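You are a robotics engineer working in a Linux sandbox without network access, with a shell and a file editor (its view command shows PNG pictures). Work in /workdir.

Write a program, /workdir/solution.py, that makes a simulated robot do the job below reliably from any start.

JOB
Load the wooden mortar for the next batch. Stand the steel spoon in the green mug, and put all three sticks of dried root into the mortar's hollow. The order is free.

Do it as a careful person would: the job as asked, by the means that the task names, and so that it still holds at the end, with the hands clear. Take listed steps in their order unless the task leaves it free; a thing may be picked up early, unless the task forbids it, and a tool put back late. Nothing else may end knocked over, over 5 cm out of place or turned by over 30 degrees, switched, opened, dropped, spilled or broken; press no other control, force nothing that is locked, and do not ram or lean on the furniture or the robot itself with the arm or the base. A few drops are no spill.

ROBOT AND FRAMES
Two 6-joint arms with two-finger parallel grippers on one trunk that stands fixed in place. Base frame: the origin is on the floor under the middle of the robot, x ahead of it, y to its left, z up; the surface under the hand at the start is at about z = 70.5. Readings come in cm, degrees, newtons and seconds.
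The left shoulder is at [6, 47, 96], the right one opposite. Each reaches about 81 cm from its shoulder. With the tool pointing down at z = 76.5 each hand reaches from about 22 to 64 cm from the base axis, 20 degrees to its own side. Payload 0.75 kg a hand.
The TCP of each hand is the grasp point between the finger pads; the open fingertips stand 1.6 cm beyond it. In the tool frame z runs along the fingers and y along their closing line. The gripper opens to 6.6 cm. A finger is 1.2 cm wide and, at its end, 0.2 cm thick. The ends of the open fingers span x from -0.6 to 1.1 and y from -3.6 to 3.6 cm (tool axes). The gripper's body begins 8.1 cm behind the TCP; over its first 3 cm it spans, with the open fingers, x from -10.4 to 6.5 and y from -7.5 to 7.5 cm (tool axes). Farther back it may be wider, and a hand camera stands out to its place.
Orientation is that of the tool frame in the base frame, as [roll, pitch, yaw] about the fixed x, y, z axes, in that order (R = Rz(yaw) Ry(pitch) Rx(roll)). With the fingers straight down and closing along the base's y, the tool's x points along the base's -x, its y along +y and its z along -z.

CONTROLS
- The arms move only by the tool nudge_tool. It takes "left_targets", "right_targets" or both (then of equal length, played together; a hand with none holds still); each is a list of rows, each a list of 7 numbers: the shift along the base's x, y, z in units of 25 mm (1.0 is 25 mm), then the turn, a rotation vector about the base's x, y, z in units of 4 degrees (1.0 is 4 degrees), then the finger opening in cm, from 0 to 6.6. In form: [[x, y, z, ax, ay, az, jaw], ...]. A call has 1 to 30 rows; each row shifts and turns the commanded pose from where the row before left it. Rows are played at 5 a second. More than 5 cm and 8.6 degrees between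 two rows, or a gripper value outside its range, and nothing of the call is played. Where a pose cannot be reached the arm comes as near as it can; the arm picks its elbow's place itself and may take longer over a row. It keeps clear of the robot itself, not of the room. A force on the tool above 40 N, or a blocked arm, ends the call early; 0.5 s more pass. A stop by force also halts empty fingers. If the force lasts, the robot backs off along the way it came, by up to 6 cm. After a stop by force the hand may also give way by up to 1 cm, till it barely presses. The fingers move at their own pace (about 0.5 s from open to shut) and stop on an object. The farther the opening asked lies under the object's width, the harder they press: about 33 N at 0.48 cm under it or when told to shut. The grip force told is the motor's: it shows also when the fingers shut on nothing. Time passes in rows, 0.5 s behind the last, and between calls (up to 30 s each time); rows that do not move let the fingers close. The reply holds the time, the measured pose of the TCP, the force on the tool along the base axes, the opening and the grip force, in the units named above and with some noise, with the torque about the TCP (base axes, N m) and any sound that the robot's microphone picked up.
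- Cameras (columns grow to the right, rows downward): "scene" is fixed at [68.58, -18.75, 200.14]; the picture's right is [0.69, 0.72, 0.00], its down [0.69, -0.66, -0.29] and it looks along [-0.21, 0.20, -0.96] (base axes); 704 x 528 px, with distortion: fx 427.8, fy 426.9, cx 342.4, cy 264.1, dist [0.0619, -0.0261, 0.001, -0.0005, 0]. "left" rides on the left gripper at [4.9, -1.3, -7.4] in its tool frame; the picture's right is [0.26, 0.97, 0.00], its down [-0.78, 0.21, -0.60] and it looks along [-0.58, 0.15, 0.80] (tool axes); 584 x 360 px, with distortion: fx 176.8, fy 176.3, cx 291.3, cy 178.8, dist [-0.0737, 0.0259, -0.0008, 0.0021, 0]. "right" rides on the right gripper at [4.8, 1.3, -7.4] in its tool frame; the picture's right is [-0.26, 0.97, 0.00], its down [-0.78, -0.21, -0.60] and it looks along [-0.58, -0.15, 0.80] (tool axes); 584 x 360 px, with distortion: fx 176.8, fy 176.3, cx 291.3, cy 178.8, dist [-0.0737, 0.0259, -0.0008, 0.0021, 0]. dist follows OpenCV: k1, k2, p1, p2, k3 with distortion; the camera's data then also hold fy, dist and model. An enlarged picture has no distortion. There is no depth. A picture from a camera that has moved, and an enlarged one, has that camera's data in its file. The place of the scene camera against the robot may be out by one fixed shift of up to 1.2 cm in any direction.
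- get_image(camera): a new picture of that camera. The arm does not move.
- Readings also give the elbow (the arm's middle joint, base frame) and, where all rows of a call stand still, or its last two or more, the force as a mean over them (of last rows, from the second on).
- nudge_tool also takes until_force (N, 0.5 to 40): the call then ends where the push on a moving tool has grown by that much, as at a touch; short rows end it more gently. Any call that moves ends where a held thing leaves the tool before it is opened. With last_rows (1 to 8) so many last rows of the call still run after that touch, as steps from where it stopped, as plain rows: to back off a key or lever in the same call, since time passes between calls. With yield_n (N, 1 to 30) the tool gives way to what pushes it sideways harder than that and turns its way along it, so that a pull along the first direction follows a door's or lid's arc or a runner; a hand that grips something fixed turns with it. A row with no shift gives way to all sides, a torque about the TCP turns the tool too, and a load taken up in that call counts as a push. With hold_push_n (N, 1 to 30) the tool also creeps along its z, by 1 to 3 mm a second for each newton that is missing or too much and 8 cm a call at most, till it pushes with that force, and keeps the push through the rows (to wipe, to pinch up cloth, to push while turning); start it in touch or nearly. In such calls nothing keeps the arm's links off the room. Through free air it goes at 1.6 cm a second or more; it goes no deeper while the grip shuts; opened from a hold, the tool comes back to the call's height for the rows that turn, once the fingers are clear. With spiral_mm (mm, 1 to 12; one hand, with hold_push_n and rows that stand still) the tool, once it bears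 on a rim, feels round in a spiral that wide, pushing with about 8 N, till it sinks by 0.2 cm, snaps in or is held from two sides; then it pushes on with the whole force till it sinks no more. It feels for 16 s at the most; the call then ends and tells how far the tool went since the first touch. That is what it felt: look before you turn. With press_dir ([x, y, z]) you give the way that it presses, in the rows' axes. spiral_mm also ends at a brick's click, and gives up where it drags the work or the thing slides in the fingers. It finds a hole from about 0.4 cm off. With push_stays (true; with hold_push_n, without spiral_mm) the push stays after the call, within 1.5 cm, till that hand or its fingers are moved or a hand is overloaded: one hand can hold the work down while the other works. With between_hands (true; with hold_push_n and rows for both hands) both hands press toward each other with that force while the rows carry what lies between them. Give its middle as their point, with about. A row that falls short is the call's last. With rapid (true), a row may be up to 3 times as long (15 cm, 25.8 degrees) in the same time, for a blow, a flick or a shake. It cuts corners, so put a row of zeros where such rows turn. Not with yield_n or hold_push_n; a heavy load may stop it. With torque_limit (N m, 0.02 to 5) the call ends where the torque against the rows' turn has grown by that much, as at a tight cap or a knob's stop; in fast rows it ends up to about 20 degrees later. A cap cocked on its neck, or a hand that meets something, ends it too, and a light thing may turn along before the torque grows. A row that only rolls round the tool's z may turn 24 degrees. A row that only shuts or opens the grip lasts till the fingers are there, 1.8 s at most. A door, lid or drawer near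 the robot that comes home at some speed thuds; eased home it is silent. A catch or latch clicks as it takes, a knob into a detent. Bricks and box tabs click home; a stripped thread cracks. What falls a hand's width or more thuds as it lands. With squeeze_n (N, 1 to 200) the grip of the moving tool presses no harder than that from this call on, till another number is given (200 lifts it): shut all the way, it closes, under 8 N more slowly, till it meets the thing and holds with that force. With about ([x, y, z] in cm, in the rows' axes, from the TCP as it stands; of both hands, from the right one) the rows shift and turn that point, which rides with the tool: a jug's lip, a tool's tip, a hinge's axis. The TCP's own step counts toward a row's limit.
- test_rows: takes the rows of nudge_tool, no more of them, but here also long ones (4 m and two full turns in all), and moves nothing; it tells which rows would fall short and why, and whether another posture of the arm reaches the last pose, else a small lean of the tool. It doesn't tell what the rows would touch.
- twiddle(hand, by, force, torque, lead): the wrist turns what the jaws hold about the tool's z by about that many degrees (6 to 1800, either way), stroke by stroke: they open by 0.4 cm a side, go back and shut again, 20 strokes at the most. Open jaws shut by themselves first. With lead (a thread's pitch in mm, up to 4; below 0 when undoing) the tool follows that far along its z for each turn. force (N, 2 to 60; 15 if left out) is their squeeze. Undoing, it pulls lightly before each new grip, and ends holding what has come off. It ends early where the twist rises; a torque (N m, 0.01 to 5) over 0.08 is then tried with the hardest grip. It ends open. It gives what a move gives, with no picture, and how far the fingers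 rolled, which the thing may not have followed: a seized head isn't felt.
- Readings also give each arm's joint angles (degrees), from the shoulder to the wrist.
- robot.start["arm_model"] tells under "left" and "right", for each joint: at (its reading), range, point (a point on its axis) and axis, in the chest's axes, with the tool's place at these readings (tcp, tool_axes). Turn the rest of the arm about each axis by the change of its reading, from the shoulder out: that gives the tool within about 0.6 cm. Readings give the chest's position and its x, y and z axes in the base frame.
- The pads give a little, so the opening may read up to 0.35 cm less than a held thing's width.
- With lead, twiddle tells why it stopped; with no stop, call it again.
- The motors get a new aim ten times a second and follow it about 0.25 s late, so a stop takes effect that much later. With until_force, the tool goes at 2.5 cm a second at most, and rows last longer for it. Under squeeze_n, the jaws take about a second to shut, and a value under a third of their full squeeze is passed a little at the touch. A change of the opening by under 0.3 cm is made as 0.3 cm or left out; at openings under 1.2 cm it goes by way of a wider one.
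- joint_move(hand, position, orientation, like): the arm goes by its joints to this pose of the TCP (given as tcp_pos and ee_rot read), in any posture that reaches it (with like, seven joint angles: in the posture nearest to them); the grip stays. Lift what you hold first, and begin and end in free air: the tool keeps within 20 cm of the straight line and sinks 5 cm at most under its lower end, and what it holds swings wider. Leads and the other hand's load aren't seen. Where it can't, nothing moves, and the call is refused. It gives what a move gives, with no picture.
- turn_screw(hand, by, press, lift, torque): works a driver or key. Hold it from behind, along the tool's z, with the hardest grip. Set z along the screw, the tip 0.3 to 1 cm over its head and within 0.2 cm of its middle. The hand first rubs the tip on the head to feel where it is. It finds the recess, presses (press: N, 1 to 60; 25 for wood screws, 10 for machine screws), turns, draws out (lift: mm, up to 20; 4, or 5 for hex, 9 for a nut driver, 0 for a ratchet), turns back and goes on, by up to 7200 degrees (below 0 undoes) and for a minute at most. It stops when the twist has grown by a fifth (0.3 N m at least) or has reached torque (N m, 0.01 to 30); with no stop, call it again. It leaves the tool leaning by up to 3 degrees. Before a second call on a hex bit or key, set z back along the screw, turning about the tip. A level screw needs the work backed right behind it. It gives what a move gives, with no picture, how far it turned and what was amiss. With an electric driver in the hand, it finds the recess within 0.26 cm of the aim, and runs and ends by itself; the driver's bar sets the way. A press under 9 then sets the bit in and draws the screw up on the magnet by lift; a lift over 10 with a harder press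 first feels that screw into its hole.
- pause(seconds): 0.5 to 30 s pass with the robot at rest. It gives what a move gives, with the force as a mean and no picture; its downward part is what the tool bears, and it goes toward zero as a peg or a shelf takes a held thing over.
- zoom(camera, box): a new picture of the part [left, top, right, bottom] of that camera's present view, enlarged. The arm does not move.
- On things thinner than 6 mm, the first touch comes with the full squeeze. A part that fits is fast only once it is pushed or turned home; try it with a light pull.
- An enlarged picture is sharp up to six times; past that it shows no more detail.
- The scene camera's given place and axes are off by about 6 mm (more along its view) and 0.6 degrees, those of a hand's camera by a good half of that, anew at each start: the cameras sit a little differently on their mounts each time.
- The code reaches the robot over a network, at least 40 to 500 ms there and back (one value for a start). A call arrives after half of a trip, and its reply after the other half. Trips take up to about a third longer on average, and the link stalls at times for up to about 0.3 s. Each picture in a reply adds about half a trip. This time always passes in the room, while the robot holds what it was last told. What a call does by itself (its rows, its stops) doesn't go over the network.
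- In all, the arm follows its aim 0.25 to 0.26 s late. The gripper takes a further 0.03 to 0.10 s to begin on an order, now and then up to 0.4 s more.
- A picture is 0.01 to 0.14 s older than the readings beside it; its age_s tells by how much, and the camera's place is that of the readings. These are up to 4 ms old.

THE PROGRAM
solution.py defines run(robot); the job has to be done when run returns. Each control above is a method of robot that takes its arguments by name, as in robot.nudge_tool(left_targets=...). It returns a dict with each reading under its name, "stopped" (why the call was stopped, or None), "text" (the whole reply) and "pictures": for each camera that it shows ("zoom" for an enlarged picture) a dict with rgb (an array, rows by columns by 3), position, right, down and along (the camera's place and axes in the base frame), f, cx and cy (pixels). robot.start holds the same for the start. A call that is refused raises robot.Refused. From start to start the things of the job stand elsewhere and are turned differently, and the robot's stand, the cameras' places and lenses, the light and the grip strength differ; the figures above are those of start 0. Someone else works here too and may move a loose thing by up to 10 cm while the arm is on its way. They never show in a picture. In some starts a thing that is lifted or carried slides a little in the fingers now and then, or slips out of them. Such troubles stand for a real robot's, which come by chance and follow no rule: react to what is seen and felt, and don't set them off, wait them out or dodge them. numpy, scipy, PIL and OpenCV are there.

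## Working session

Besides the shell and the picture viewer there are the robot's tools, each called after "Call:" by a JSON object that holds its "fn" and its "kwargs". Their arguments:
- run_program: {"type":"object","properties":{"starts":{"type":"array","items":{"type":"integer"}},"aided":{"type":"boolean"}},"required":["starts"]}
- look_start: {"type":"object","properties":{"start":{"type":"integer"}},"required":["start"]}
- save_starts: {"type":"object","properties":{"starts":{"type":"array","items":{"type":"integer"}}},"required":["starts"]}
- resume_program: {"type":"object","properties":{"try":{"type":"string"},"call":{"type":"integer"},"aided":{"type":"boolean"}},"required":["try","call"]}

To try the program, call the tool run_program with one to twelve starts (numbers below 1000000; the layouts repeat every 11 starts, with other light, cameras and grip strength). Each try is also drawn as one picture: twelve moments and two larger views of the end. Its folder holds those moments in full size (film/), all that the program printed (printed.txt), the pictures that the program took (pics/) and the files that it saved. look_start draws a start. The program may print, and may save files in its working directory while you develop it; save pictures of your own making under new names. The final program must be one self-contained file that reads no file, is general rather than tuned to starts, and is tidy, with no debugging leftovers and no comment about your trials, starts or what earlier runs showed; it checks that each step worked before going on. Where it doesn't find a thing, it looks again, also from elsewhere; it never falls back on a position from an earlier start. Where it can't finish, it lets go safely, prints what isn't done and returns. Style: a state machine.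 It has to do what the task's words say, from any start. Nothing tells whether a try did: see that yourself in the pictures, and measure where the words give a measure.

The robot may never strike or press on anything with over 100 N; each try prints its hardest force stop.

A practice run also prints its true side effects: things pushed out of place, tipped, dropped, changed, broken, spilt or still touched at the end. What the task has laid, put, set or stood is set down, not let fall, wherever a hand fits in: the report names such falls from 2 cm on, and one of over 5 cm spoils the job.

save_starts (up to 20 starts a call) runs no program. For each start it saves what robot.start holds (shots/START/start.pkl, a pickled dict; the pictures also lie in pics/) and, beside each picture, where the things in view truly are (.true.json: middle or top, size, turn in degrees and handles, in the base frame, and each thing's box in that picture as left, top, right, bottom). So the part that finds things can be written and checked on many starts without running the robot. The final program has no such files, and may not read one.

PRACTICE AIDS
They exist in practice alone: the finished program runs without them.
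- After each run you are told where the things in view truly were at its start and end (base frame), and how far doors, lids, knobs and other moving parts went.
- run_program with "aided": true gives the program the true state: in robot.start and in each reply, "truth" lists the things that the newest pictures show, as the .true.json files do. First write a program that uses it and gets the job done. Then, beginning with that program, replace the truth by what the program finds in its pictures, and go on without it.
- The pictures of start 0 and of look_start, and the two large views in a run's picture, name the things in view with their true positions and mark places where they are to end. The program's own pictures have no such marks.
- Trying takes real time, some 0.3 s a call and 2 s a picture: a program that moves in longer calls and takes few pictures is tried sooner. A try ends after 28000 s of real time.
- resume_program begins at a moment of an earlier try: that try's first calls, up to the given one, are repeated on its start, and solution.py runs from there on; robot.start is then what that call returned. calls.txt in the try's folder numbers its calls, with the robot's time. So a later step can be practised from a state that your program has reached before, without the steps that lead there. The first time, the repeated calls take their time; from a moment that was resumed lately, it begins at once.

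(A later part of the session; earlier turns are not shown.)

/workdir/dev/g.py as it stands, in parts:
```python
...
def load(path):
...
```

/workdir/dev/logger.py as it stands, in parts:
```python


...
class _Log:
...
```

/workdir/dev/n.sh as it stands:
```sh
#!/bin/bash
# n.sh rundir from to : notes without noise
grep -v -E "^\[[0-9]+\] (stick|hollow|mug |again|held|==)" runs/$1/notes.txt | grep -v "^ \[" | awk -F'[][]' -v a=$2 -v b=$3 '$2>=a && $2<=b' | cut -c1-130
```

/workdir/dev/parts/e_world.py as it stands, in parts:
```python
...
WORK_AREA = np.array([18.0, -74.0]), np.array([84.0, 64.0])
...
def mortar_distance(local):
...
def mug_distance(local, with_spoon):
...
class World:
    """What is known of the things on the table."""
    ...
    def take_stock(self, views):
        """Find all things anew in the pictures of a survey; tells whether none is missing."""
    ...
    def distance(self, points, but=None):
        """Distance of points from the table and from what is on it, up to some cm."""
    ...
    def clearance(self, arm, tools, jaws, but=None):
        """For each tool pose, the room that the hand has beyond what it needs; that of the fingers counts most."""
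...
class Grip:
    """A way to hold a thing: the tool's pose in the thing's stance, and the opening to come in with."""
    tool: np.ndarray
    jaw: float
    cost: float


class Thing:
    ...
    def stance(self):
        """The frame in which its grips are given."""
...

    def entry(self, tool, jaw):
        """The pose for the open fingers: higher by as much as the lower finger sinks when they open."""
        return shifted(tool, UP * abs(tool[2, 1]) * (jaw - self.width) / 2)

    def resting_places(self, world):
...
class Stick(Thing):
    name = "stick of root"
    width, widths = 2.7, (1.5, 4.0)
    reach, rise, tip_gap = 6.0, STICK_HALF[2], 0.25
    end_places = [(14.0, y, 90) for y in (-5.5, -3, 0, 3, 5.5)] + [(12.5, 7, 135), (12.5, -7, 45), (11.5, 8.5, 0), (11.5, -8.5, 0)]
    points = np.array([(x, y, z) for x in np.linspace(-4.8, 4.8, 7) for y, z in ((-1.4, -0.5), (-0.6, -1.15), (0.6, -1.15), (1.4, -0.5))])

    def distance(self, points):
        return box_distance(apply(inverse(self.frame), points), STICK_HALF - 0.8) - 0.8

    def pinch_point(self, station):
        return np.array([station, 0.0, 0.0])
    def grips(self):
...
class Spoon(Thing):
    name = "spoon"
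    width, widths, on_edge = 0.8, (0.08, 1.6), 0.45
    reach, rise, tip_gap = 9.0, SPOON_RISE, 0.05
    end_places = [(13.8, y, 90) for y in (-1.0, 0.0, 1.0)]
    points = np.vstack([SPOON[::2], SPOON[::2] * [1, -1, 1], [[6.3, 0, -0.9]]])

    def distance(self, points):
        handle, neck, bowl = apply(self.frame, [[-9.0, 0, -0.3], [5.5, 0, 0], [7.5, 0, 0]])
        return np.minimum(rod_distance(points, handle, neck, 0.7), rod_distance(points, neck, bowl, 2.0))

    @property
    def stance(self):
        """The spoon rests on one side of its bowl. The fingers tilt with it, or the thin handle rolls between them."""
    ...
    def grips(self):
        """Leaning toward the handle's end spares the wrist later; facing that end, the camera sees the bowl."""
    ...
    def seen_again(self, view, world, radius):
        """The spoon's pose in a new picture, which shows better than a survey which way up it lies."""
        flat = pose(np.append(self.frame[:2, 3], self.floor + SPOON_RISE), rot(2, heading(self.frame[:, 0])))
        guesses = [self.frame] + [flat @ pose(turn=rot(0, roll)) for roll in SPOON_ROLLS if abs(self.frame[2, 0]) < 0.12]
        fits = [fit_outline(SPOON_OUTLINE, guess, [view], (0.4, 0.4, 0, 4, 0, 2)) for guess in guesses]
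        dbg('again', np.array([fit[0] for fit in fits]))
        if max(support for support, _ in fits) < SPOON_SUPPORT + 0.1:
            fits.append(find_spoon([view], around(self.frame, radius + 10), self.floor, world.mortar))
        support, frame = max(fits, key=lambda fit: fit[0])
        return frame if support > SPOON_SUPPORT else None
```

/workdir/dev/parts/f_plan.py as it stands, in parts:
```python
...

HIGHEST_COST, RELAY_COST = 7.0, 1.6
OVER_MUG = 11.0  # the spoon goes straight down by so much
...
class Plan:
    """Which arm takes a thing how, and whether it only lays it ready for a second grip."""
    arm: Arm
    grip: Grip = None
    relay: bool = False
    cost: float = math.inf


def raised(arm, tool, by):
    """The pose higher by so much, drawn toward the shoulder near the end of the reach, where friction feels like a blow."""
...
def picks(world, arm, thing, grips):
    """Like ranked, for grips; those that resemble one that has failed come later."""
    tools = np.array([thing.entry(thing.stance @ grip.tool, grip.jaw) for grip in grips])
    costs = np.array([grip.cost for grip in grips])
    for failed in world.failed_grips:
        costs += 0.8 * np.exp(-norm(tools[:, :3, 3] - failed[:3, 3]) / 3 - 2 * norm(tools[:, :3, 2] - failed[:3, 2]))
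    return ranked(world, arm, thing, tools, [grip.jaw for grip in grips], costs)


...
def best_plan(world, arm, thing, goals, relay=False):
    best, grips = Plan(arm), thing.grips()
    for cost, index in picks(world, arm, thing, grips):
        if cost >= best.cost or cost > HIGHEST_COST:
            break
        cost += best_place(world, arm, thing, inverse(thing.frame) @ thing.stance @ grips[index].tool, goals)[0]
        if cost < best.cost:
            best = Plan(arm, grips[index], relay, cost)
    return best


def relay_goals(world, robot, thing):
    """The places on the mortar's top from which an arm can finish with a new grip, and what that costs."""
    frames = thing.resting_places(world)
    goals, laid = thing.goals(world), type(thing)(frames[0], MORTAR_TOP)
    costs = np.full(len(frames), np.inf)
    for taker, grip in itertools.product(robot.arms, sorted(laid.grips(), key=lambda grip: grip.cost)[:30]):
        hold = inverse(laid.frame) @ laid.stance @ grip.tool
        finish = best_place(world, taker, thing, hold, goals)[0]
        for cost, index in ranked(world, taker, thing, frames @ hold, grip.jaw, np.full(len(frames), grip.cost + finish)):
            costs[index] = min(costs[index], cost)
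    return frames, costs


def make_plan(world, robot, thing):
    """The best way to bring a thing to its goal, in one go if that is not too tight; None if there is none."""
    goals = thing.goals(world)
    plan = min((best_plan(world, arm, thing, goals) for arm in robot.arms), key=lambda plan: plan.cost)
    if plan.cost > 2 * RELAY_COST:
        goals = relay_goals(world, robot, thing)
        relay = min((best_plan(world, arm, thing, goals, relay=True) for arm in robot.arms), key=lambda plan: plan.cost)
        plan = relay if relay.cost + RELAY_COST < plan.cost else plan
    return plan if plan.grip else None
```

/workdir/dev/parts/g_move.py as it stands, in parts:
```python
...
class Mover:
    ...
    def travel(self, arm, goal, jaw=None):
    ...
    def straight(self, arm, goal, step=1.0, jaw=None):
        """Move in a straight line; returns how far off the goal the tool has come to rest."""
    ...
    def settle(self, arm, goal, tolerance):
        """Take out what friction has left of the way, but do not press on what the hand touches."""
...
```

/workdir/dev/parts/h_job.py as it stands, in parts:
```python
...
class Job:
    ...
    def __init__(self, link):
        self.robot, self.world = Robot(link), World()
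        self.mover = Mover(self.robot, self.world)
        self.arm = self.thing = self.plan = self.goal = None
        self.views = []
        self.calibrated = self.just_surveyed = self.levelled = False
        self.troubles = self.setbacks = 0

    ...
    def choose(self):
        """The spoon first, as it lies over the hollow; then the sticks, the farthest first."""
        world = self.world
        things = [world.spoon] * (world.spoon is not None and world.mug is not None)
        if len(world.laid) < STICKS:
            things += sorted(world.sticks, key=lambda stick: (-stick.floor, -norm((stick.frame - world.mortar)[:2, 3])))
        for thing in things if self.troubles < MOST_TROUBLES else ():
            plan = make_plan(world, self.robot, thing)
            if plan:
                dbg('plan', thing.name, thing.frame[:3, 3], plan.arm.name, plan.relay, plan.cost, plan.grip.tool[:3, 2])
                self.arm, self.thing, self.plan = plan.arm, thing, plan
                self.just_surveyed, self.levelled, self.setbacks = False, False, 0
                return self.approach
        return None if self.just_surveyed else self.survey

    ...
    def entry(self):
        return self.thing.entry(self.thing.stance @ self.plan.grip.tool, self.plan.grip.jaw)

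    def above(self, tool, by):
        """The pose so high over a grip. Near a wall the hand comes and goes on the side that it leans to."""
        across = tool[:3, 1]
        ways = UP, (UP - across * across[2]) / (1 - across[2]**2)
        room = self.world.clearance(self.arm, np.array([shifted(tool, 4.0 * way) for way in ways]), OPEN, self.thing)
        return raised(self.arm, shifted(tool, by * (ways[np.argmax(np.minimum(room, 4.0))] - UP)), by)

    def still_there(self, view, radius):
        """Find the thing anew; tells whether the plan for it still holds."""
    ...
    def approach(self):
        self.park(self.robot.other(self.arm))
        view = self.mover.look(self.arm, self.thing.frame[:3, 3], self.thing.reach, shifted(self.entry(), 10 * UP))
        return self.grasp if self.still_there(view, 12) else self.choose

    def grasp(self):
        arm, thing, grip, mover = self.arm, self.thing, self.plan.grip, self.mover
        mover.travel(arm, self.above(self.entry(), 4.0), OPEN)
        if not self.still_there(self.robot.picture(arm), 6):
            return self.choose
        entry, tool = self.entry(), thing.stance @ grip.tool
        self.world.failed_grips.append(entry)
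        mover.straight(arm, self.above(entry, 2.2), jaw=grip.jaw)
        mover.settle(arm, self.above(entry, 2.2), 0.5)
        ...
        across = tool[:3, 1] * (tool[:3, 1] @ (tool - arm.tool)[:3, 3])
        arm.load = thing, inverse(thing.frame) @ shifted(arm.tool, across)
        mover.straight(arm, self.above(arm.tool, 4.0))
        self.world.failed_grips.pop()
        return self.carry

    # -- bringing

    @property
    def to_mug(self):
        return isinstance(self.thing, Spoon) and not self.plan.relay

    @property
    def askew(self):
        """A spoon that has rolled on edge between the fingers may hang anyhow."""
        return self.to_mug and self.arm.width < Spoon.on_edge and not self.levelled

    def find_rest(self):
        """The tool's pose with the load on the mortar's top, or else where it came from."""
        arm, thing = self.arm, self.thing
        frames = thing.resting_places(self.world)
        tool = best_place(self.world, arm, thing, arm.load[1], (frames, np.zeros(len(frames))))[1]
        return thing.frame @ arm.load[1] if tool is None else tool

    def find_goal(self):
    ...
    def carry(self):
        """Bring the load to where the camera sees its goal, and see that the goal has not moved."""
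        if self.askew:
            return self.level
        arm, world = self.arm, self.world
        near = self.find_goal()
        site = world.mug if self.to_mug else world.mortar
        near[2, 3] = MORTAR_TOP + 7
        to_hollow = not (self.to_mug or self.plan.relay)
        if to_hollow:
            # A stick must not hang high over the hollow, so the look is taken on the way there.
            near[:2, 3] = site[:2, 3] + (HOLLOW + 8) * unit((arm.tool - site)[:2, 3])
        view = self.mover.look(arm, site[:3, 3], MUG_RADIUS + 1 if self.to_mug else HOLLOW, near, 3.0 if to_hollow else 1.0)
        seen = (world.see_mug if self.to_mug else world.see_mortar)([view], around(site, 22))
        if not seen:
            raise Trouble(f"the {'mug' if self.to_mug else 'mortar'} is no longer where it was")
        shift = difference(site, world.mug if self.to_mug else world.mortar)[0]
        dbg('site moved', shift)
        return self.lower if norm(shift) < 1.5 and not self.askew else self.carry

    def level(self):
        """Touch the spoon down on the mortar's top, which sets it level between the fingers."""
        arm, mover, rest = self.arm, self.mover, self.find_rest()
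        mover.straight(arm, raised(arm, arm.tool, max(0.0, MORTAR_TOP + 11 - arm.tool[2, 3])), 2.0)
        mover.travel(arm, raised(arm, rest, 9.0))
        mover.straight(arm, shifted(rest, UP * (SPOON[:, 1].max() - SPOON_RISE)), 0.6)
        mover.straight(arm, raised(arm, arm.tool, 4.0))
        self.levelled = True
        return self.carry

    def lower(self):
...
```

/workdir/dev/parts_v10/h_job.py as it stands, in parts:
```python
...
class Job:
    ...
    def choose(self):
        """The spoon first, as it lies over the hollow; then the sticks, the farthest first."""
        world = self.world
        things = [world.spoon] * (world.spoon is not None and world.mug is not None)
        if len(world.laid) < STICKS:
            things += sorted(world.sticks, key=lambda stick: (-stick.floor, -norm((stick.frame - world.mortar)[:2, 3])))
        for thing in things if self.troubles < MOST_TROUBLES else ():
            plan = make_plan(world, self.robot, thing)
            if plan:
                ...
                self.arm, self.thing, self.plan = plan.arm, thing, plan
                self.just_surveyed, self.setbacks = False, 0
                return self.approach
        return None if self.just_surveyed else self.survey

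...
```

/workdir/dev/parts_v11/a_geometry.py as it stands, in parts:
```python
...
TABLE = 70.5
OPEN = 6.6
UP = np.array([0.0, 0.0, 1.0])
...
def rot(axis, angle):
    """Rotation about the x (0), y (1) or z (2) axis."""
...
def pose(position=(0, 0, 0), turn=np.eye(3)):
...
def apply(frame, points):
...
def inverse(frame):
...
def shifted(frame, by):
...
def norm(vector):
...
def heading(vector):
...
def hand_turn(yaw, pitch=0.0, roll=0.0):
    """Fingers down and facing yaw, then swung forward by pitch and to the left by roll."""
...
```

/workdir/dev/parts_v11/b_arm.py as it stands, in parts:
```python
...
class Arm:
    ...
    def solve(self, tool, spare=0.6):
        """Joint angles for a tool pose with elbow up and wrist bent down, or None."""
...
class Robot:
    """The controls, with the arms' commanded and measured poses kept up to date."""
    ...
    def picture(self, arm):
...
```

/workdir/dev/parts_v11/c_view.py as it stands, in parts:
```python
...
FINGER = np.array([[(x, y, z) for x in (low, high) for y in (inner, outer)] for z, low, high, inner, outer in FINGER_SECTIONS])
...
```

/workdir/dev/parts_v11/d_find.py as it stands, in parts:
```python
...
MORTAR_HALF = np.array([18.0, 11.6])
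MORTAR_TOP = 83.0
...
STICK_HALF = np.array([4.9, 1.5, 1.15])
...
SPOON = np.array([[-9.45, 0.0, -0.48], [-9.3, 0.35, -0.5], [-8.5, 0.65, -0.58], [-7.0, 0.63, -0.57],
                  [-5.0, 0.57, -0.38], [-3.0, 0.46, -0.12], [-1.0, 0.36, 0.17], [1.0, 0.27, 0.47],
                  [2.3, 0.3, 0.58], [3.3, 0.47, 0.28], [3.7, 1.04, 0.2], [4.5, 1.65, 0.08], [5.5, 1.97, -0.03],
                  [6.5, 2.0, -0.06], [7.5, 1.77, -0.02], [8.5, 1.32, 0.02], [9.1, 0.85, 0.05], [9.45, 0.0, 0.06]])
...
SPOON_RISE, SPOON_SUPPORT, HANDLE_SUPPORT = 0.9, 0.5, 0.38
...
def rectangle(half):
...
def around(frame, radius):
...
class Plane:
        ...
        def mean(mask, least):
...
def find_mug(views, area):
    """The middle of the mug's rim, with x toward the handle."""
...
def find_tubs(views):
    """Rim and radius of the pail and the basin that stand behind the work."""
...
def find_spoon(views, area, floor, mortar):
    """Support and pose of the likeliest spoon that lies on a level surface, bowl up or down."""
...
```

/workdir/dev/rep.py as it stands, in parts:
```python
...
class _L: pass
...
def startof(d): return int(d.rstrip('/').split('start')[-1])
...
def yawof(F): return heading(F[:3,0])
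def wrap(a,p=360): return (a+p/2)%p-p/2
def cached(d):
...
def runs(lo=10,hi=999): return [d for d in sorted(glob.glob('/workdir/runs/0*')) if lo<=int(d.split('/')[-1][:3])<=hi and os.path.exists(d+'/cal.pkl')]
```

View /workdir/v/a.png

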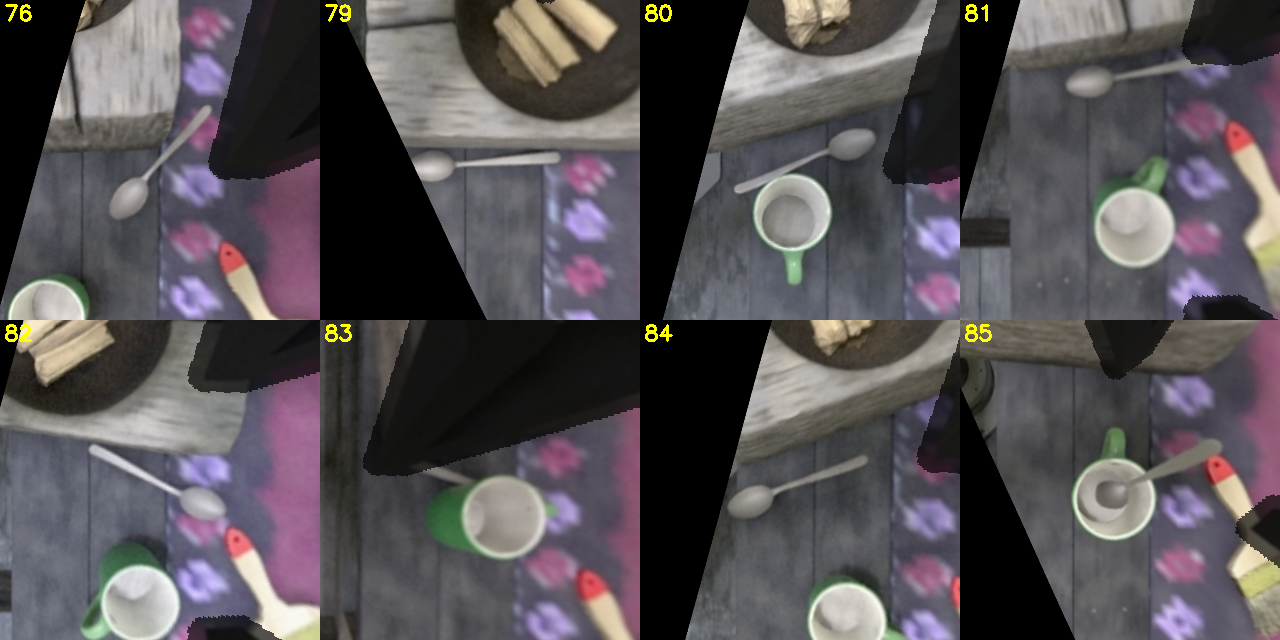

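```bash
cd /workdir && cat > dev/t37.py <<'E'
exec(open('/workdir/dev/rep.py').read())
dbg=lambda *a:None
import multiprocessing as mp
def one(d):
    robot,views,calls,m=cached(d)
    w=World(); V=views[-14:] if d[-2:] not in('81','85') else [v for v in views if 36<v.n<=58]; w.take_stock(V); w.sticks=[]
    return d,w,robot.arms
if __name__=='__main__':
    cv2.setNumThreads(1)
    with mp.Pool(2) as p: R=p.map(one,['022_start%d'%s for s in(76,79,80,81,82,84,85)]+['021_start78','020_start79'],1)
    pickle.dump(R,open('/workdir/dev/wall.pkl','wb'))
E
OMP_NUM_THREADS=1 python3 dev/t37.py; cat > dev/t38.py <<'E'
exec(open('/workdir/dev/rep.py').read())
dbg=lambda *a:None
for d,w,arms in pickle.load(open('/workdir/dev/wall.pkl','rb')):
    sp=w.spoon; G=sp.grips(); arm=arms[1]; T=np.array([sp.entry(sp.stance@g.tool,g.jaw) for g in G]); room=w.clearance(arm,T,3.6,sp)
    q=[arm.solve(t) for t in T]; reach=np.array([x is not None for x in q]); ok=(room>0)&reach
    P=list(picks(w,arm,sp,G))
    print(d,sp.frame[:3,3],round(yawof(sp.frame)),sp.frame[:3,2],'wall',mortar_distance(apply(inverse(w.mortar),apply(sp.frame,SPOON[[0,6,13]]*[1,0,1]))),'free',(room>0).sum(),'reach',reach.sum(),'both',ok.sum(),'picks',len(P),P and round(P[0][0],1))
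    for i in np.flatnonzero(room>0)[:400:max(1,(room>0).sum()//3)]:
        t=T[i]; print('     ',t[:3,2],'spare %.1f'%(arm.upper+arm.fore-norm(t[:3,3]-t[:3,2]*arm.hand-arm.shoulder)),q[i],round(G[i].cost,1))
E
OMP_NUM_THREADS=1 python3 dev/t38.py
```

```text
022_start76 [ 46.58 -24.13  71.59] -131 [-0.19  0.17  0.97] wall [5.82 0.63 6.21] free 19 reach 359 both 0 picks 0 []
      [-0.53 -0.14 -0.84] spare -2.1 None 4.9
      [-0.38  0.08 -0.92] spare 1.2 None 5.8
      [-0.38  0.08 -0.92] spare 0.5 None 4.8
      [-0.59 -0.24 -0.77] spare -7.2 None 4.3
022_start79 [38.39 -5.6  71.33] -175 [ 0.06  0.05 -1.  ] wall [0.97 1.68 2.35] free 6 reach 310 both 4 picks 3 5.1
      [ 0.17  0.62 -0.77] spare 20.7 None 5.6
      [-0.17  0.59 -0.79] spare 15.0 [ 39.32  47.14  93.69  61.01  40.31 161.37] 5.2
      [-0.    0.61 -0.79] spare 17.4 [ 41.5   44.43 100.42  74.85  28.42 -30.5 ] 4.4
022_start80 [ 43.62 -22.8   71.63] 21 [-0.1   0.24  0.97] wall [5.16 4.15 3.46] free 0 reach 527 both 0 picks 0 []
022_start81 [ 47.74 -27.75  71.22] -170 [ 0.06  0.   -1.  ] wall [2.96 2.34 2.32] free 6 reach 388 both 6 picks 6 4.3
      [-0.22  0.53 -0.82] spare 10.7 [  9.87  52.28  80.23  39.15  62.62 -27.35] 3.3
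      [-0.22  0.53 -0.82] spare 9.7 [  9.98  53.68  76.98  38.61  64.01 -25.97] 3.6
      [-0.22  0.53 -0.82] spare 8.6 [ 10.1   55.3   72.99  37.96  65.81 155.73] 5.2
022_start82 [ 49.54 -38.71  71.61] -25 [-0.12 -0.33  0.94] wall [0.92 3.6  5.86] free 0 reach 439 both 0 picks 0 []
022_start84 [ 38.86 -28.18  71.59] -159 [-0.07  0.23  0.97] wall [4.1  3.94 4.01] free 0 reach 506 both 0 picks 0 []
022_start85 [ 60.5  -33.43  71.34] 136 [ 0.03 -0.07 -1.  ] wall [17.21  9.3   3.75] free 73 reach 212 both 49 picks 42 2.6
      [ 0.31  0.23 -0.92] spare 12.4 [  11.58   47.67   85.87   20.45   27.52 -142.21] 4.5
      [ 0.17  0.55 -0.82] spare 8.3 None 4.1
      [ 0.75 -0.09 -0.65] spare 16.5 None 4.5
      [ 0.42  0.35 -0.84] spare 10.3 [ 2.99 51.99 79.19 44.15 28.51  9.74] 4.4
021_start78 [ 52.47 -23.52  71.53] -121 [-0.22  0.13  0.97] wall [3.66 5.13 6.64] free 18 reach 291 both 18 picks 18 4.9
      [-0.08  0.48 -0.87] spare 11.4 [ 14.82  50.37  82.52  38.81  51.18 113.87] 5.8
      [-0.08  0.48 -0.87] spare 9.1 [ 16.75  53.7   74.99  37.2   53.59 118.58] 4.9
      [ 0.04  0.62 -0.78] spare 10.9 [ 15.35  52.68  81.18  54.71  46.38 -76.74] 4.5
020_start79 [39.37 -5.95 71.59] 179 [ 0.02 -0.25  0.97] wall [1.89 1.99 1.87] free 19 reach 318 both 11 picks 11 4.3
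      [ 0.37  0.7  -0.62] spare 21.1 None 4.9
      [ 0.17  0.74 -0.65] spare 18.3 None 3.7
      [-0.01  0.76 -0.65] spare 14.8 [ 34.32  50.86  93.03  85.9   39.12 -36.81] 3.8
      [ 0.16  0.61 -0.78] spare 13.3 [ 36.91  49.71  88.64  68.92  24.6  -18.44] 4.3
```

```bash
cd /workdir && dev/n.sh 022_start81 66 90 | grep -v viewpoint | cut -c1-120; python3 dev/pics.py 0.9 2 022_start81:72,76,80,84
```

```text
[66] width 0.14 [-17.6  -2.3  10.8] [-0.   -0.18 -0.03]
[67] straight right [0.08 0.23 0.74] [-0.08 -0.81 -0.23] F [ 15.8   2.  -11.4] 0.14
[68] straight right [-0.59  0.02 -0.04] [0.3  0.15 0.08] F [-1.7 -0.2 -8.7] 0.14
[69] travel right [ 0.46  0.1  -0.6 ] [ 0.3   0.38 -0.26] 0.14
[70] straight right [ 0.18 -0.04  0.06] [0.07 0.12 0.29] F [-15.1  -4.2   6.8] 0.14
[71] straight right [-0.1  -0.02  0.64] [-0.24 -0.28 -0.24] F [ 18.    3.3 -10.4] 0.14
[71] goal 0.25937873487599294 [ 47.08 -43.58  82.88] [-0.14  0.89 -0.42]
[72] travel right [-0.39 -0.29 -0.21] [ 0.16 -1.83  0.47] 0.14
[73] site moved [-0.13  0.04  0.  ]
[73] goal 0.2597266052879874 [ 46.95 -43.55  82.88] [-0.14  0.89 -0.42]
[74] travel right [-0.12  0.04 -0.63] [-0.54  1.44 -1.26] 0.14
[75] straight right [ 0.08 -0.02 -0.03] [-0.22  0.11 -0.27] F [ 4.1 -2.   4.3] 0.14
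[76] straight right [ 0.17 -0.01 -0.07] [-0.19 -0.54 -0.09] F [ 2.6 -0.7  4.6] 0.14
[77] straight right [ 0.14 -0.07  0.15] [ 0.08  0.07 -0.04] F [-13.2   4.1   6.4] 0.14
[78] straight right [-0.19 -0.15 -0.21] [-0.14  0.42  0.33] F [-13.1   4.7   6.5] 0.14
[79] rim 0.7082293620825798 0.5625 [-0.18 -0.02  0.49]
[81] straight right [ 0.23 -0.05  0.04] [-0.24 -0.14 -0.11] F [-15.3   7.3   4.8] 3.24
[82] straight right [-0.27  0.18  0.28] [-0.03 -0.53  0.48] F [-2.6  1.4 -8.7] 6.59
[83] travel right [-0.09 -0.07 -0.26] [ 1.18 -0.56  0.12] 6.59
[84] leaning [ 0.15  0.21 -0.    0.1 ]
[84] leaning [0.39 0.42 0.27 0.27]
[84] cpu 30.020250889
```

View /workdir/v/a.png

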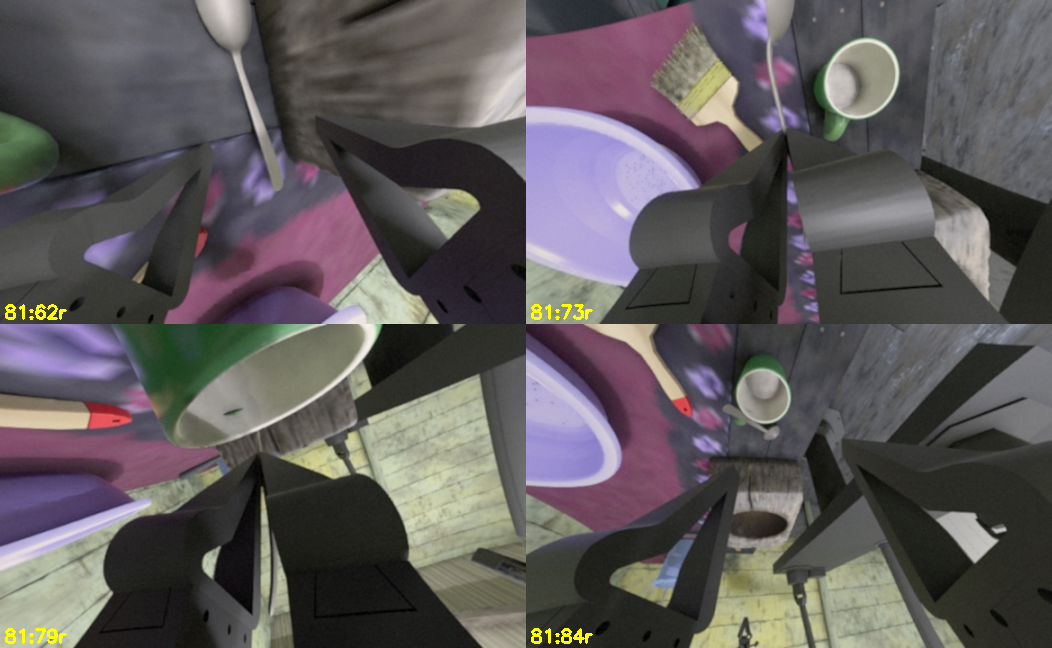

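```bash
cd /workdir && python3 - <<'E'
def sub(p,a,b):
    s=open(p).read(); assert s.count(a)==1,(p,a,s.count(a)); open(p,'w').write(s.replace(a,b))
h='dev/parts/h_job.py'; g='dev/parts/g_move.py'; e='dev/parts/e_world.py'; f='dev/parts/f_plan.py'
sub(e,'''    """A way to hold a thing: the tool's pose in the thing's stance, and the opening to come in with."""
    tool: np.ndarray
    jaw: float
    cost: float
''','''    """A way to hold or to rake a thing: the tool's pose against the thing, and the opening to come in with."""
    tool: np.ndarray
    jaw: float
    cost: float
    rakes: bool = False
''')
sub(e,'''    @property
    def stance(self):
        """The frame in which its grips are given."""
        return pose(self.frame[:3, 3], rot(2, heading(self.frame[:, 0])))
''','''    @property
    def footprint(self):
        return pose(np.append(self.frame[:2, 3], self.floor), rot(2, heading(self.frame[:, 0])))

    @property
    def stance(self):
        """The frame in which its grips are given."""
        return pose(self.frame[:3, 3], self.footprint[:3, :3])
''')
sub(e,'''    def entry(self, tool, jaw):
        """The pose for the open fingers: higher by as much as the lower finger sinks when they open."""
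        return shifted(tool, UP * abs(tool[2, 1]) * (jaw - self.width) / 2)
''','''    def rakes(self, side):
        """Ways to set both fingertips on its back, or better just behind it, in order to pull it to that side."""
        turns = [(hand_turn(facing, pitch), 0.01 * abs(pitch)) for facing in (-90, 90) for pitch in range(-40, 41, 10)]
        tips = [(station, -side * behind * (self.width / 2 + 0.5), self.back - 0.7 - 0.5 * behind, 0.1 * abs(station) - behind)
                for station in (-4.0, -2.0, 0.0, 2.0) for behind in (0.0, 0.5, 1.0)]
        return [Grip(pose(tip - min(FINGER[0, ::2] @ turn.T, key=lambda corner: corner[2]), turn), 4.0, 1 + cost + tilt, True)
                for turn, tilt in turns for *tip, cost in tips]

    def tool(self, grip):
        return (self.footprint if grip.rakes else self.stance) @ grip.tool

    def entry(self, grip):
        """The pose for the open fingers: higher by as much as the lower finger sinks when they open."""
        tool = self.tool(grip)
        return shifted(tool, UP * abs(tool[2, 1]) * (grip.jaw - self.width) / 2)
''')
sub(e,"    reach, rise, tip_gap = 6.0, STICK_HALF[2], 0.25","    reach, rise, back, tip_gap = 6.0, STICK_HALF[2], 2 * STICK_HALF[2], 0.25")
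sub(e,"    reach, rise, tip_gap = 9.0, SPOON_RISE, 0.05","    reach, rise, back, tip_gap = 9.0, SPOON_RISE, 1.1, 0.05")
sub(e,"        flat = pose(np.append(self.frame[:2, 3], self.floor + SPOON_RISE), rot(2, heading(self.frame[:, 0])))\n","        flat = shifted(self.footprint, SPOON_RISE * UP)\n")
sub(f,"[thing.entry(thing.stance @ grip.tool, grip.jaw) for grip in grips]","[thing.entry(grip) for grip in grips]")
sub(f,"inverse(thing.frame) @ thing.stance @ grips[index].tool","inverse(thing.frame) @ thing.tool(grips[index])")
sub(f,"inverse(laid.frame) @ laid.stance @ grip.tool","inverse(laid.frame) @ laid.tool(grip)")
sub(f,'''    """Which arm takes a thing how, and whether it only lays it ready for a second grip."""
    arm: Arm
    grip: Grip = None
    relay: bool = False
    cost: float = math.inf
''','''    """Which arm takes a thing how, and whether it only lays it ready for a second grip or rakes it by pull."""
    arm: Arm = None
    grip: Grip = None
    relay: bool = False
    cost: float = math.inf
    pull: np.ndarray = None
''')
sub(f,"HIGHEST_COST, RELAY_COST = 7.0, 1.6","HIGHEST_COST, RELAY_COST, AWKWARD_COST = 7.0, 1.6, 2.6")
sub(f,"best, grips = Plan(arm), thing.grips()","best, grips = Plan(), thing.grips()")
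sub(f,'''def make_plan(world, robot, thing):
    """The best way to bring a thing to its goal, in one go if that is not too tight; None if there is none."""
    goals''','''def pulls(world, thing, side):
    """Gain and shift of the free ways by which a thing could be raked to that side, the best first."""
    def cramped(points):
        """Only what is tall hinders a grip, so the room is taken at some height."""
        return np.maximum(0.0, 9.0 - world.distance(points + 9.0 * UP, thing))

    middle, body = apply(thing.footprint, (-1.0, 0, 0)), apply(thing.frame, thing.points) + 1.5 * UP
    table_edge = min(body[:, 0].min(), apply(world.mortar, rectangle(MORTAR_HALF))[:, 0].min() + 3.0)
    found = []
    for length, angle in itertools.product((3.0, 5.0, 7.0, 9.0), range(-45, 46, 15)):
        pull = length * side * rot(2, angle) @ thing.footprint[:3, 1]
        way = body + np.linspace(0, 1, 5)[:, None, None] * pull
        room = world.distance(way, thing).min(axis=1)
        if room.min() >= min(room[0], 0.8) and way[-1, :, 0].min() >= table_edge:
            found.append((cramped(middle) - cramped(middle + pull) - 0.2 * length - 0.02 * abs(angle), pull))
    return sorted(found, key=lambda option: -option[0])


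def rake_plan(world, robot, thing):
    """The best way to rake a thing away from a wall. The plan has no grip if nothing is to be gained."""
    best = Plan(cost=0.0)
    for side, arm in itertools.product((-1, 1), robot.arms):
        rakes, ways = thing.rakes(side), pulls(world, thing, side)
        for cost, index in itertools.islice(picks(world, arm, thing, rakes), 8):
            for gain, pull in (way for way in ways if cost - way[0] < best.cost):
                tools = np.array([shifted(thing.entry(rakes[index]), share * pull) for share in (0.3, 0.6, 1.0)])
                if world.clearance(arm, tools, OPEN, thing).min() > 0 and arm.solve(tools[-1], spare=2.5) is not None:
                    best = Plan(arm, rakes[index], False, cost - gain, pull)
    return best


def make_plan(world, robot, thing):
    """The best way to bring a thing to its goal, in one go if that is not too tight; None if there is none."""
    easiest = min(next(picks(world, arm, thing, thing.grips()), [math.inf])[0] for arm in robot.arms)
    if easiest > AWKWARD_COST and thing.floor < TABLE + 2:
        plan = rake_plan(world, robot, thing)
        if plan.grip:
            return plan
    goals''')
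sub(h,"        return self.thing.entry(self.thing.stance @ self.plan.grip.tool, self.plan.grip.jaw)","        return self.thing.entry(self.plan.grip)")
sub(h,'''        across = tool[:3, 1]
        ways = UP, (UP - across * across[2]) / (1 - across[2]**2)
''','''        ways = UP, tool[:3, 2] / tool[2, 2]
''')
sub(h,'''        return self.grasp if self.still_there(view, 12) else self.choose

    def grasp(self):
        arm, thing, grip, mover = self.arm, self.thing, self.plan.grip, self.mover
        mover.travel(arm, self.above(self.entry(), 4.0), OPEN)
        if not self.still_there(self.robot.picture(arm), 6):
            return self.choose
        entry, tool = self.entry(), thing.stance @ grip.tool
        self.world.failed_grips.append(entry)
''','''        return self.hover if self.still_there(view, 12) else self.choose

    def hover(self):
        """Take a last look from just above. The grip counts as failed until it has lifted the thing."""
        self.mover.travel(self.arm, self.above(self.entry(), 4.0), OPEN)
        if not self.still_there(self.robot.picture(self.arm), 6):
            return self.choose
        self.world.failed_grips.append(self.entry())
        return self.rake if self.plan.grip.rakes else self.grasp

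    def rake(self):
        """Pull the thing into the open; the next approach shows how far it has come."""
        arm, mover, entry = self.arm, self.mover, self.entry()
        mover.straight(arm, shifted(entry, 2.5 * UP), jaw=self.plan.grip.jaw)
        mover.settle(arm, shifted(entry, 2.5 * UP), 0.4)
        mover.straight(arm, entry, 0.6)
        mover.straight(arm, shifted(arm.tool, self.plan.pull), 0.8)
        mover.straight(arm, raised(arm, arm.tool, 6.0))
        self.thing.frame = shifted(self.thing.frame, self.plan.pull)
        return self.choose

    def grasp(self):
        arm, thing, grip, mover = self.arm, self.thing, self.plan.grip, self.mover
        entry, tool = self.entry(), thing.tool(grip)
''')
sub(h,"self.arm.width < Spoon.on_edge and not self.levelled","self.arm.width < Spoon.on_edge")
sub(h,"return self.to_mug and self.arm.width","return isinstance(self.thing, Spoon) and self.arm.width")
s=open(h).read(); s=s.replace("return self.level\n","return self.lay_down\n"); open(h,'w').write(s)
sub(h,'''    def level(self):
        """Touch the spoon down on the mortar's top, which sets it level between the fingers."""''','''    def lay_down(self):
        """Lay a spoon that is held on edge on the mortar's top, so that it can be taken anew."""''')
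sub(h,'''        mover.straight(arm, raised(arm, arm.tool, 4.0))
        self.levelled = True
        return self.carry
''','''        self.plan.relay = True
        return self.release
''')
sub(h,"self.calibrated = self.just_surveyed = self.levelled = False","self.calibrated = self.just_surveyed = False")
sub(h,"self.just_surveyed, self.levelled, self.setbacks = False, False, 0","self.just_surveyed, self.setbacks = False, 0")
sub(h,"plan.relay, plan.cost, plan.grip.tool[:3, 2])","plan.relay, plan.cost, thing.tool(plan.grip)[:3, 2], plan.pull)")
E
cat > dev/t39.py <<'E'
exec(open('/workdir/dev/rep.py').read())
dbg=lambda *a:None
class Rb: pass
for d,w,arms in pickle.load(open('/workdir/dev/wall.pkl','rb')):
    sp=w.spoon; rb=Rb(); rb.arms=arms
    for k in range(3):
        t=time.time(); p=make_plan(w,rb,sp)
        if not p: print(d,'none',[(len(list(picks(w,arms[1],sp,sp.rakes(s)))),pulls(w,sp,s)[:1]) for s in(-1,1)]); break
        print(d,p.arm.name,p.relay,round(p.cost,1),sp.tool(p.grip)[:3,2],p.pull,p.grip.rakes and apply(p.grip.tool,(1,0,1.6)),'%.1fs'%(time.time()-t))
        if p.pull is None: break
        sp.frame=shifted(sp.frame,p.pull)
E
OMP_NUM_THREADS=1 python3 dev/t39.py
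```

```text
022_start76 right False -4.5 [-0.49  0.42 -0.77] [ 0.52 -6.98  0.  ] [-2.  -0.9 -0.1] 0.2s
022_start76 right False 4.4 [-0.27  0.22 -0.94] None False 1.4s
022_start79 right False -4.2 [-0.05  0.64 -0.77] [ 0.56 -6.98  0.  ] [ 2.   -0.45  0.15] 0.2s
022_start79 right False 1.4 [-0.39  0.12 -0.91] None False 0.2s
022_start80 none [(0, []), (0, [])]
022_start81 right False -0.8 [-0.09  0.49 -0.87] [ 3.2  -3.84  0.  ] [-4.  -0.9 -0.1] 0.2s
022_start81 right False 3.2 [ 0.01  0.24 -0.97] None False 0.2s
022_start82 none [(2, [(np.float64(1.3063762202245341), array([-1.94, -2.29,  0.  ]))]), (2, [])]
022_start84 right False -1.5 [-0.18  0.47 -0.87] [ 3.89 -3.14  0.  ] [-4.  -0.9 -0.1] 0.2s
022_start84 right False 2.5 [-0.58 -0.07 -0.81] None False 0.2s
022_start85 right False 3.6 [ 0.31  0.23 -0.92] None False 1.0s
021_start78 right False -1.1 [-0.29  0.18 -0.94] [ 3.47 -3.6   0.  ] [ 2.  -0.9 -0.1] 0.2s
021_start78 right False 2.9 [ 0.01 -0.01 -1.  ] None False 0.3s
020_start79 right False -4.5 [ 0.01  0.64 -0.77] [-0.11 -7.    0.  ] [ 0.   -0.45  0.15] 0.2s
020_start79 right False 0.9 [-0.2   0.24 -0.95] None False 0.2s
```

```bash
cd /workdir && cat > dev/t40.py <<'E'
# offline planner test: things dropped by the wall, with raking
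exec(open('/workdir/dev/rep.py').read())
import multiprocessing as mp
dbg=lambda *a:None
if len(sys.argv)>4: exec(open(sys.argv[4]).read())
def world_of(d):
    f=d+'/world.pkl'
    if not os.path.exists(f):
        robot,views,c,m=cached(d); pickle.dump((m,find_mug(views[:14],WORK_AREA),find_tubs(views[:14]),c[0][2],find_spoon(views[:14],around(m,30),MORTAR_TOP,m)[1]),open(f,'wb'))
    w=World(); w.mortar,w.mug,w.tubs,st,sp=pickle.load(open(f,'rb')); l=_L(); l.start=st; return Robot(l),w,sp
def one(args):
    d,kind,N=args
    robot,w,sp=world_of(d); rng=np.random.default_rng(startof(d)); out=[]
    while len(out)<N:
        if kind=='spoon':
            u=rng.uniform(0.1,0.9); p=sp[:3,3]*(1-u)+w.mug[:3,3]*u+rng.normal(0,3,3); p[2]=TABLE+SPOON_RISE
            th=Spoon(pose(p,rot(2,yawof(sp)+rng.normal(0,30))@rot(0,rng.choice([14,-14,180]))),TABLE); w.spoon=th
        else:
            p=w.mortar[:3,3]+[rng.uniform(-12,14),rng.uniform(8,30),0]; p[2]=TABLE+1.15
            th=Stick(pose(p,rot(2,rng.uniform(0,180))),TABLE); w.sticks=[th]; w.standing=True; w.spoon=None
        pts=apply(th.frame,th.points)
        gap=w.distance(pts+3*UP,th).min()
        if gap<0.2 or pts[:,0].min()<w.mortar[0,3]-16: continue
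        wall=mortar_distance(apply(inverse(w.mortar),pts)).min()
        if wall>5: continue
        t=time.time(); ang=abs(wrap(yawof(th.frame)-yawof(w.mortar),180))
        for k in range(4):
            plan=make_plan(w,robot,th)
            if not plan or plan.pull is None: break
            th.frame=shifted(th.frame,plan.pull)
        ok=bool(plan) and plan.pull is None
        roll=ok and abs(np.degrees(np.arcsin(plan.grip.tool[2,1])))
        out.append((ok,wall,mug_distance(apply(inverse(w.mug),pts),False).min(),ang,k,roll,time.time()-t,startof(d),p.round()))
    return out
if __name__=='__main__':
    cv2.setNumThreads(1); kind,N=sys.argv[1],int(sys.argv[2])
    with mp.Pool(2) as p: R=sum(p.map(one,[(d,kind,N) for d in runs(20,20)],1),[])
    print(len(R),'ok',np.mean([r[0] for r in R]).round(2),'good',np.mean([r[0] and r[5]<21 for r in R]).round(2),'rakes',np.bincount([r[4] for r in R]),'time',np.percentile([r[6] for r in R],[50,90,100]))
    for r in [r for r in R if not(r[0] and r[5]<21)][:int(sys.argv[3])]: print(r[0],'wall %.1f mug %.1f ang %.0f rakes %d roll %.0f'%r[1:6],r[7],r[8])
E
OMP_NUM_THREADS=1 python3 dev/t40.py spoon 8 30;  OMP_NUM_THREADS=1 python3 dev/t40.py stick 6 10
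```

```text
88 ok 0.75 good 0.58 rakes [69 18  1] time [0.84 1.   1.32]
True wall 1.4 mug 3.2 ang 35 rakes 0 roll 35 77 [ 42. -35.  71.]
False wall 3.6 mug 1.0 ang 73 rakes 0 roll 0 77 [ 39. -39.  71.]
True wall 2.6 mug 4.3 ang 8 rakes 1 roll 24 78 [ 47. -27.  71.]
True wall 0.9 mug 1.7 ang 1 rakes 1 roll 24 78 [ 42. -29.  71.]
False wall 2.9 mug 2.3 ang 6 rakes 0 roll 0 80 [ 40. -24.  71.]
True wall 0.5 mug 1.5 ang 21 rakes 0 roll 35 80 [ 40. -25.  71.]
False wall 0.5 mug 4.5 ang 3 rakes 0 roll 0 80 [ 44. -21.  71.]
True wall 3.1 mug 1.4 ang 20 rakes 0 roll 24 80 [ 46. -25.  71.]
False wall 3.2 mug 1.9 ang 3 rakes 0 roll 0 80 [ 44. -24.  71.]
False wall 2.4 mug 0.7 ang 26 rakes 0 roll 0 80 [ 44. -26.  71.]
False wall 1.9 mug 2.0 ang 16 rakes 0 roll 0 80 [ 41. -24.  71.]
False wall 1.2 mug 6.2 ang 71 rakes 0 roll 0 81 [ 49. -29.  71.]
True wall 1.3 mug 1.6 ang 54 rakes 0 roll 24 81 [ 47. -33.  71.]
True wall 0.5 mug 4.5 ang 61 rakes 0 roll 24 81 [ 48. -31.  71.]
True wall 2.4 mug 1.1 ang 53 rakes 0 roll 24 81 [ 53. -30.  71.]
False wall 1.3 mug 11.3 ang 4 rakes 0 roll 0 81 [ 57. -21.  71.]
False wall 3.4 mug 2.2 ang 21 rakes 0 roll 0 82 [ 47. -42.  71.]
True wall 2.5 mug 5.5 ang 3 rakes 0 roll 35 82 [ 44. -39.  71.]
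False wall 1.5 mug 4.7 ang 24 rakes 0 roll 0 82 [ 52. -39.  71.]
False wall 1.6 mug 1.7 ang 46 rakes 0 roll 0 82 [ 50. -44.  71.]
False wall 3.2 mug 5.3 ang 7 rakes 0 roll 0 82 [ 47. -40.  71.]
False wall 3.6 mug 4.4 ang 11 rakes 0 roll 0 82 [ 51. -41.  71.]
False wall 0.5 mug 1.5 ang 57 rakes 0 roll 0 83 [ 49. -34.  71.]
False wall 3.3 mug 0.7 ang 78 rakes 0 roll 0 83 [ 49. -34.  71.]
False wall 1.8 mug 2.6 ang 76 rakes 0 roll 0 83 [ 52. -33.  71.]
True wall 0.5 mug 0.3 ang 46 rakes 0 roll 24 83 [ 54. -30.  71.]
True wall 1.3 mug 0.4 ang 34 rakes 0 roll 35 83 [ 51. -37.  71.]
True wall 3.2 mug 10.2 ang 1 rakes 1 roll 24 84 [ 39. -29.  71.]
True wall 3.0 mug 7.0 ang 20 rakes 0 roll 35 84 [ 40. -30.  71.]
True wall 2.6 mug 2.3 ang 49 rakes 0 roll 24 84 [ 41. -34.  71.]
66 ok 1.0 good 0.83 rakes [64  2] time [1.63 2.23 2.58]
True wall 2.0 mug 50.6 ang 70 rakes 0 roll 30 78 [49. 14. 72.]
True wall 1.2 mug 46.9 ang 77 rakes 0 roll 30 78 [54.  9. 72.]
True wall 1.8 mug 49.0 ang 19 rakes 0 roll 30 79 [44. 24. 72.]
True wall 3.0 mug 49.9 ang 1 rakes 0 roll 30 79 [46. 24. 72.]
True wall 1.6 mug 32.2 ang 1 rakes 0 roll 30 80 [42.  8. 72.]
True wall 1.7 mug 35.1 ang 8 rakes 0 roll 30 80 [52. 12. 72.]
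True wall 2.8 mug 51.1 ang 84 rakes 0 roll 30 81 [38. 14. 72.]
True wall 1.7 mug 50.1 ang 81 rakes 0 roll 30 81 [42. 14. 72.]
True wall 1.5 mug 50.1 ang 75 rakes 0 roll 30 81 [31. 12. 72.]
True wall 0.3 mug 42.3 ang 66 rakes 0 roll 30 83 [43. 11. 72.]
```

```bash
cd /workdir && ls && ls dev dev/parts && wc -l dev/parts/* && cat build.sh && cat dev/bwall.sh
```

```text
__pycache__
build.sh
dev
pics
runs
shots
solution.py
start0
v
dev:
allcal.py
bsab.sh
bsab2.sh
bspoon.sh
bwall.sh
cache.py
cal.pkl
carries.pkl
exp1.py
expo.py
f0.py
g.py
grab.py
grab2.py
kin0.py
l1.py
l2.py
logger.py
mont.py
mv.py
n.sh
p0.py
parts
parts_v10
parts_v11
parts_v9
pics.py
rep.py
rerun.py
s.sh
sabotage.py
sabwall.py
sfm.py
sfm2.py
sfm3.py
sl3.py
slide.py
slide2.py
slips.py
spoononly.py
stickset.py
t1.py
t10.py
t11.py
t12.py
t13.py
t14.py
t15.py
t16.py
t17.py
t18.py
t19.py
t2.py
t20.py
t21.py
t3.py
t30.py
t31.py
t32.py
t33.py
t34.py
t35.py
t36.py
t37.py
t38.py
t39.py
t4.py
t40.py
t5.py
t6.py
t7.py
t8.py
t9.py
t_data.py
tr.py
vp.py
w78.pkl
wall.pkl

dev/parts:
a_geometry.py
b_arm.py
c_view.py
d_find.py
e_world.py
f_plan.py
g_move.py
h_job.py
   93 dev/parts/a_geometry.py
  158 dev/parts/b_arm.py
  188 dev/parts/c_view.py
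  367 dev/parts/d_find.py
  310 dev/parts/e_world.py
  129 dev/parts/f_plan.py
  135 dev/parts/g_move.py
  290 dev/parts/h_job.py
 1670 total
#!/bin/bash
cd /workdir; cat dev/parts/*.py dev/logger.py > solution.py; python3 -m py_compile solution.py && wc -l solution.py
#!/bin/bash
# bwall.sh Spoon|Stick lo hi seed
cd /workdir; (cat dev/parts/*.py dev/logger.py; [ $1 = Spoon ] && sed "s/HOLD_P/0/;s/TILT_P/None/g" dev/spoononly.py; sed "s/KIND_P/$1/;s/LO_P/$2/;s/HI_P/$3/;s/SEED_P/$4/" dev/sabwall.py) > solution.py; python3 -m py_compile solution.py && wc -l solution.py
```

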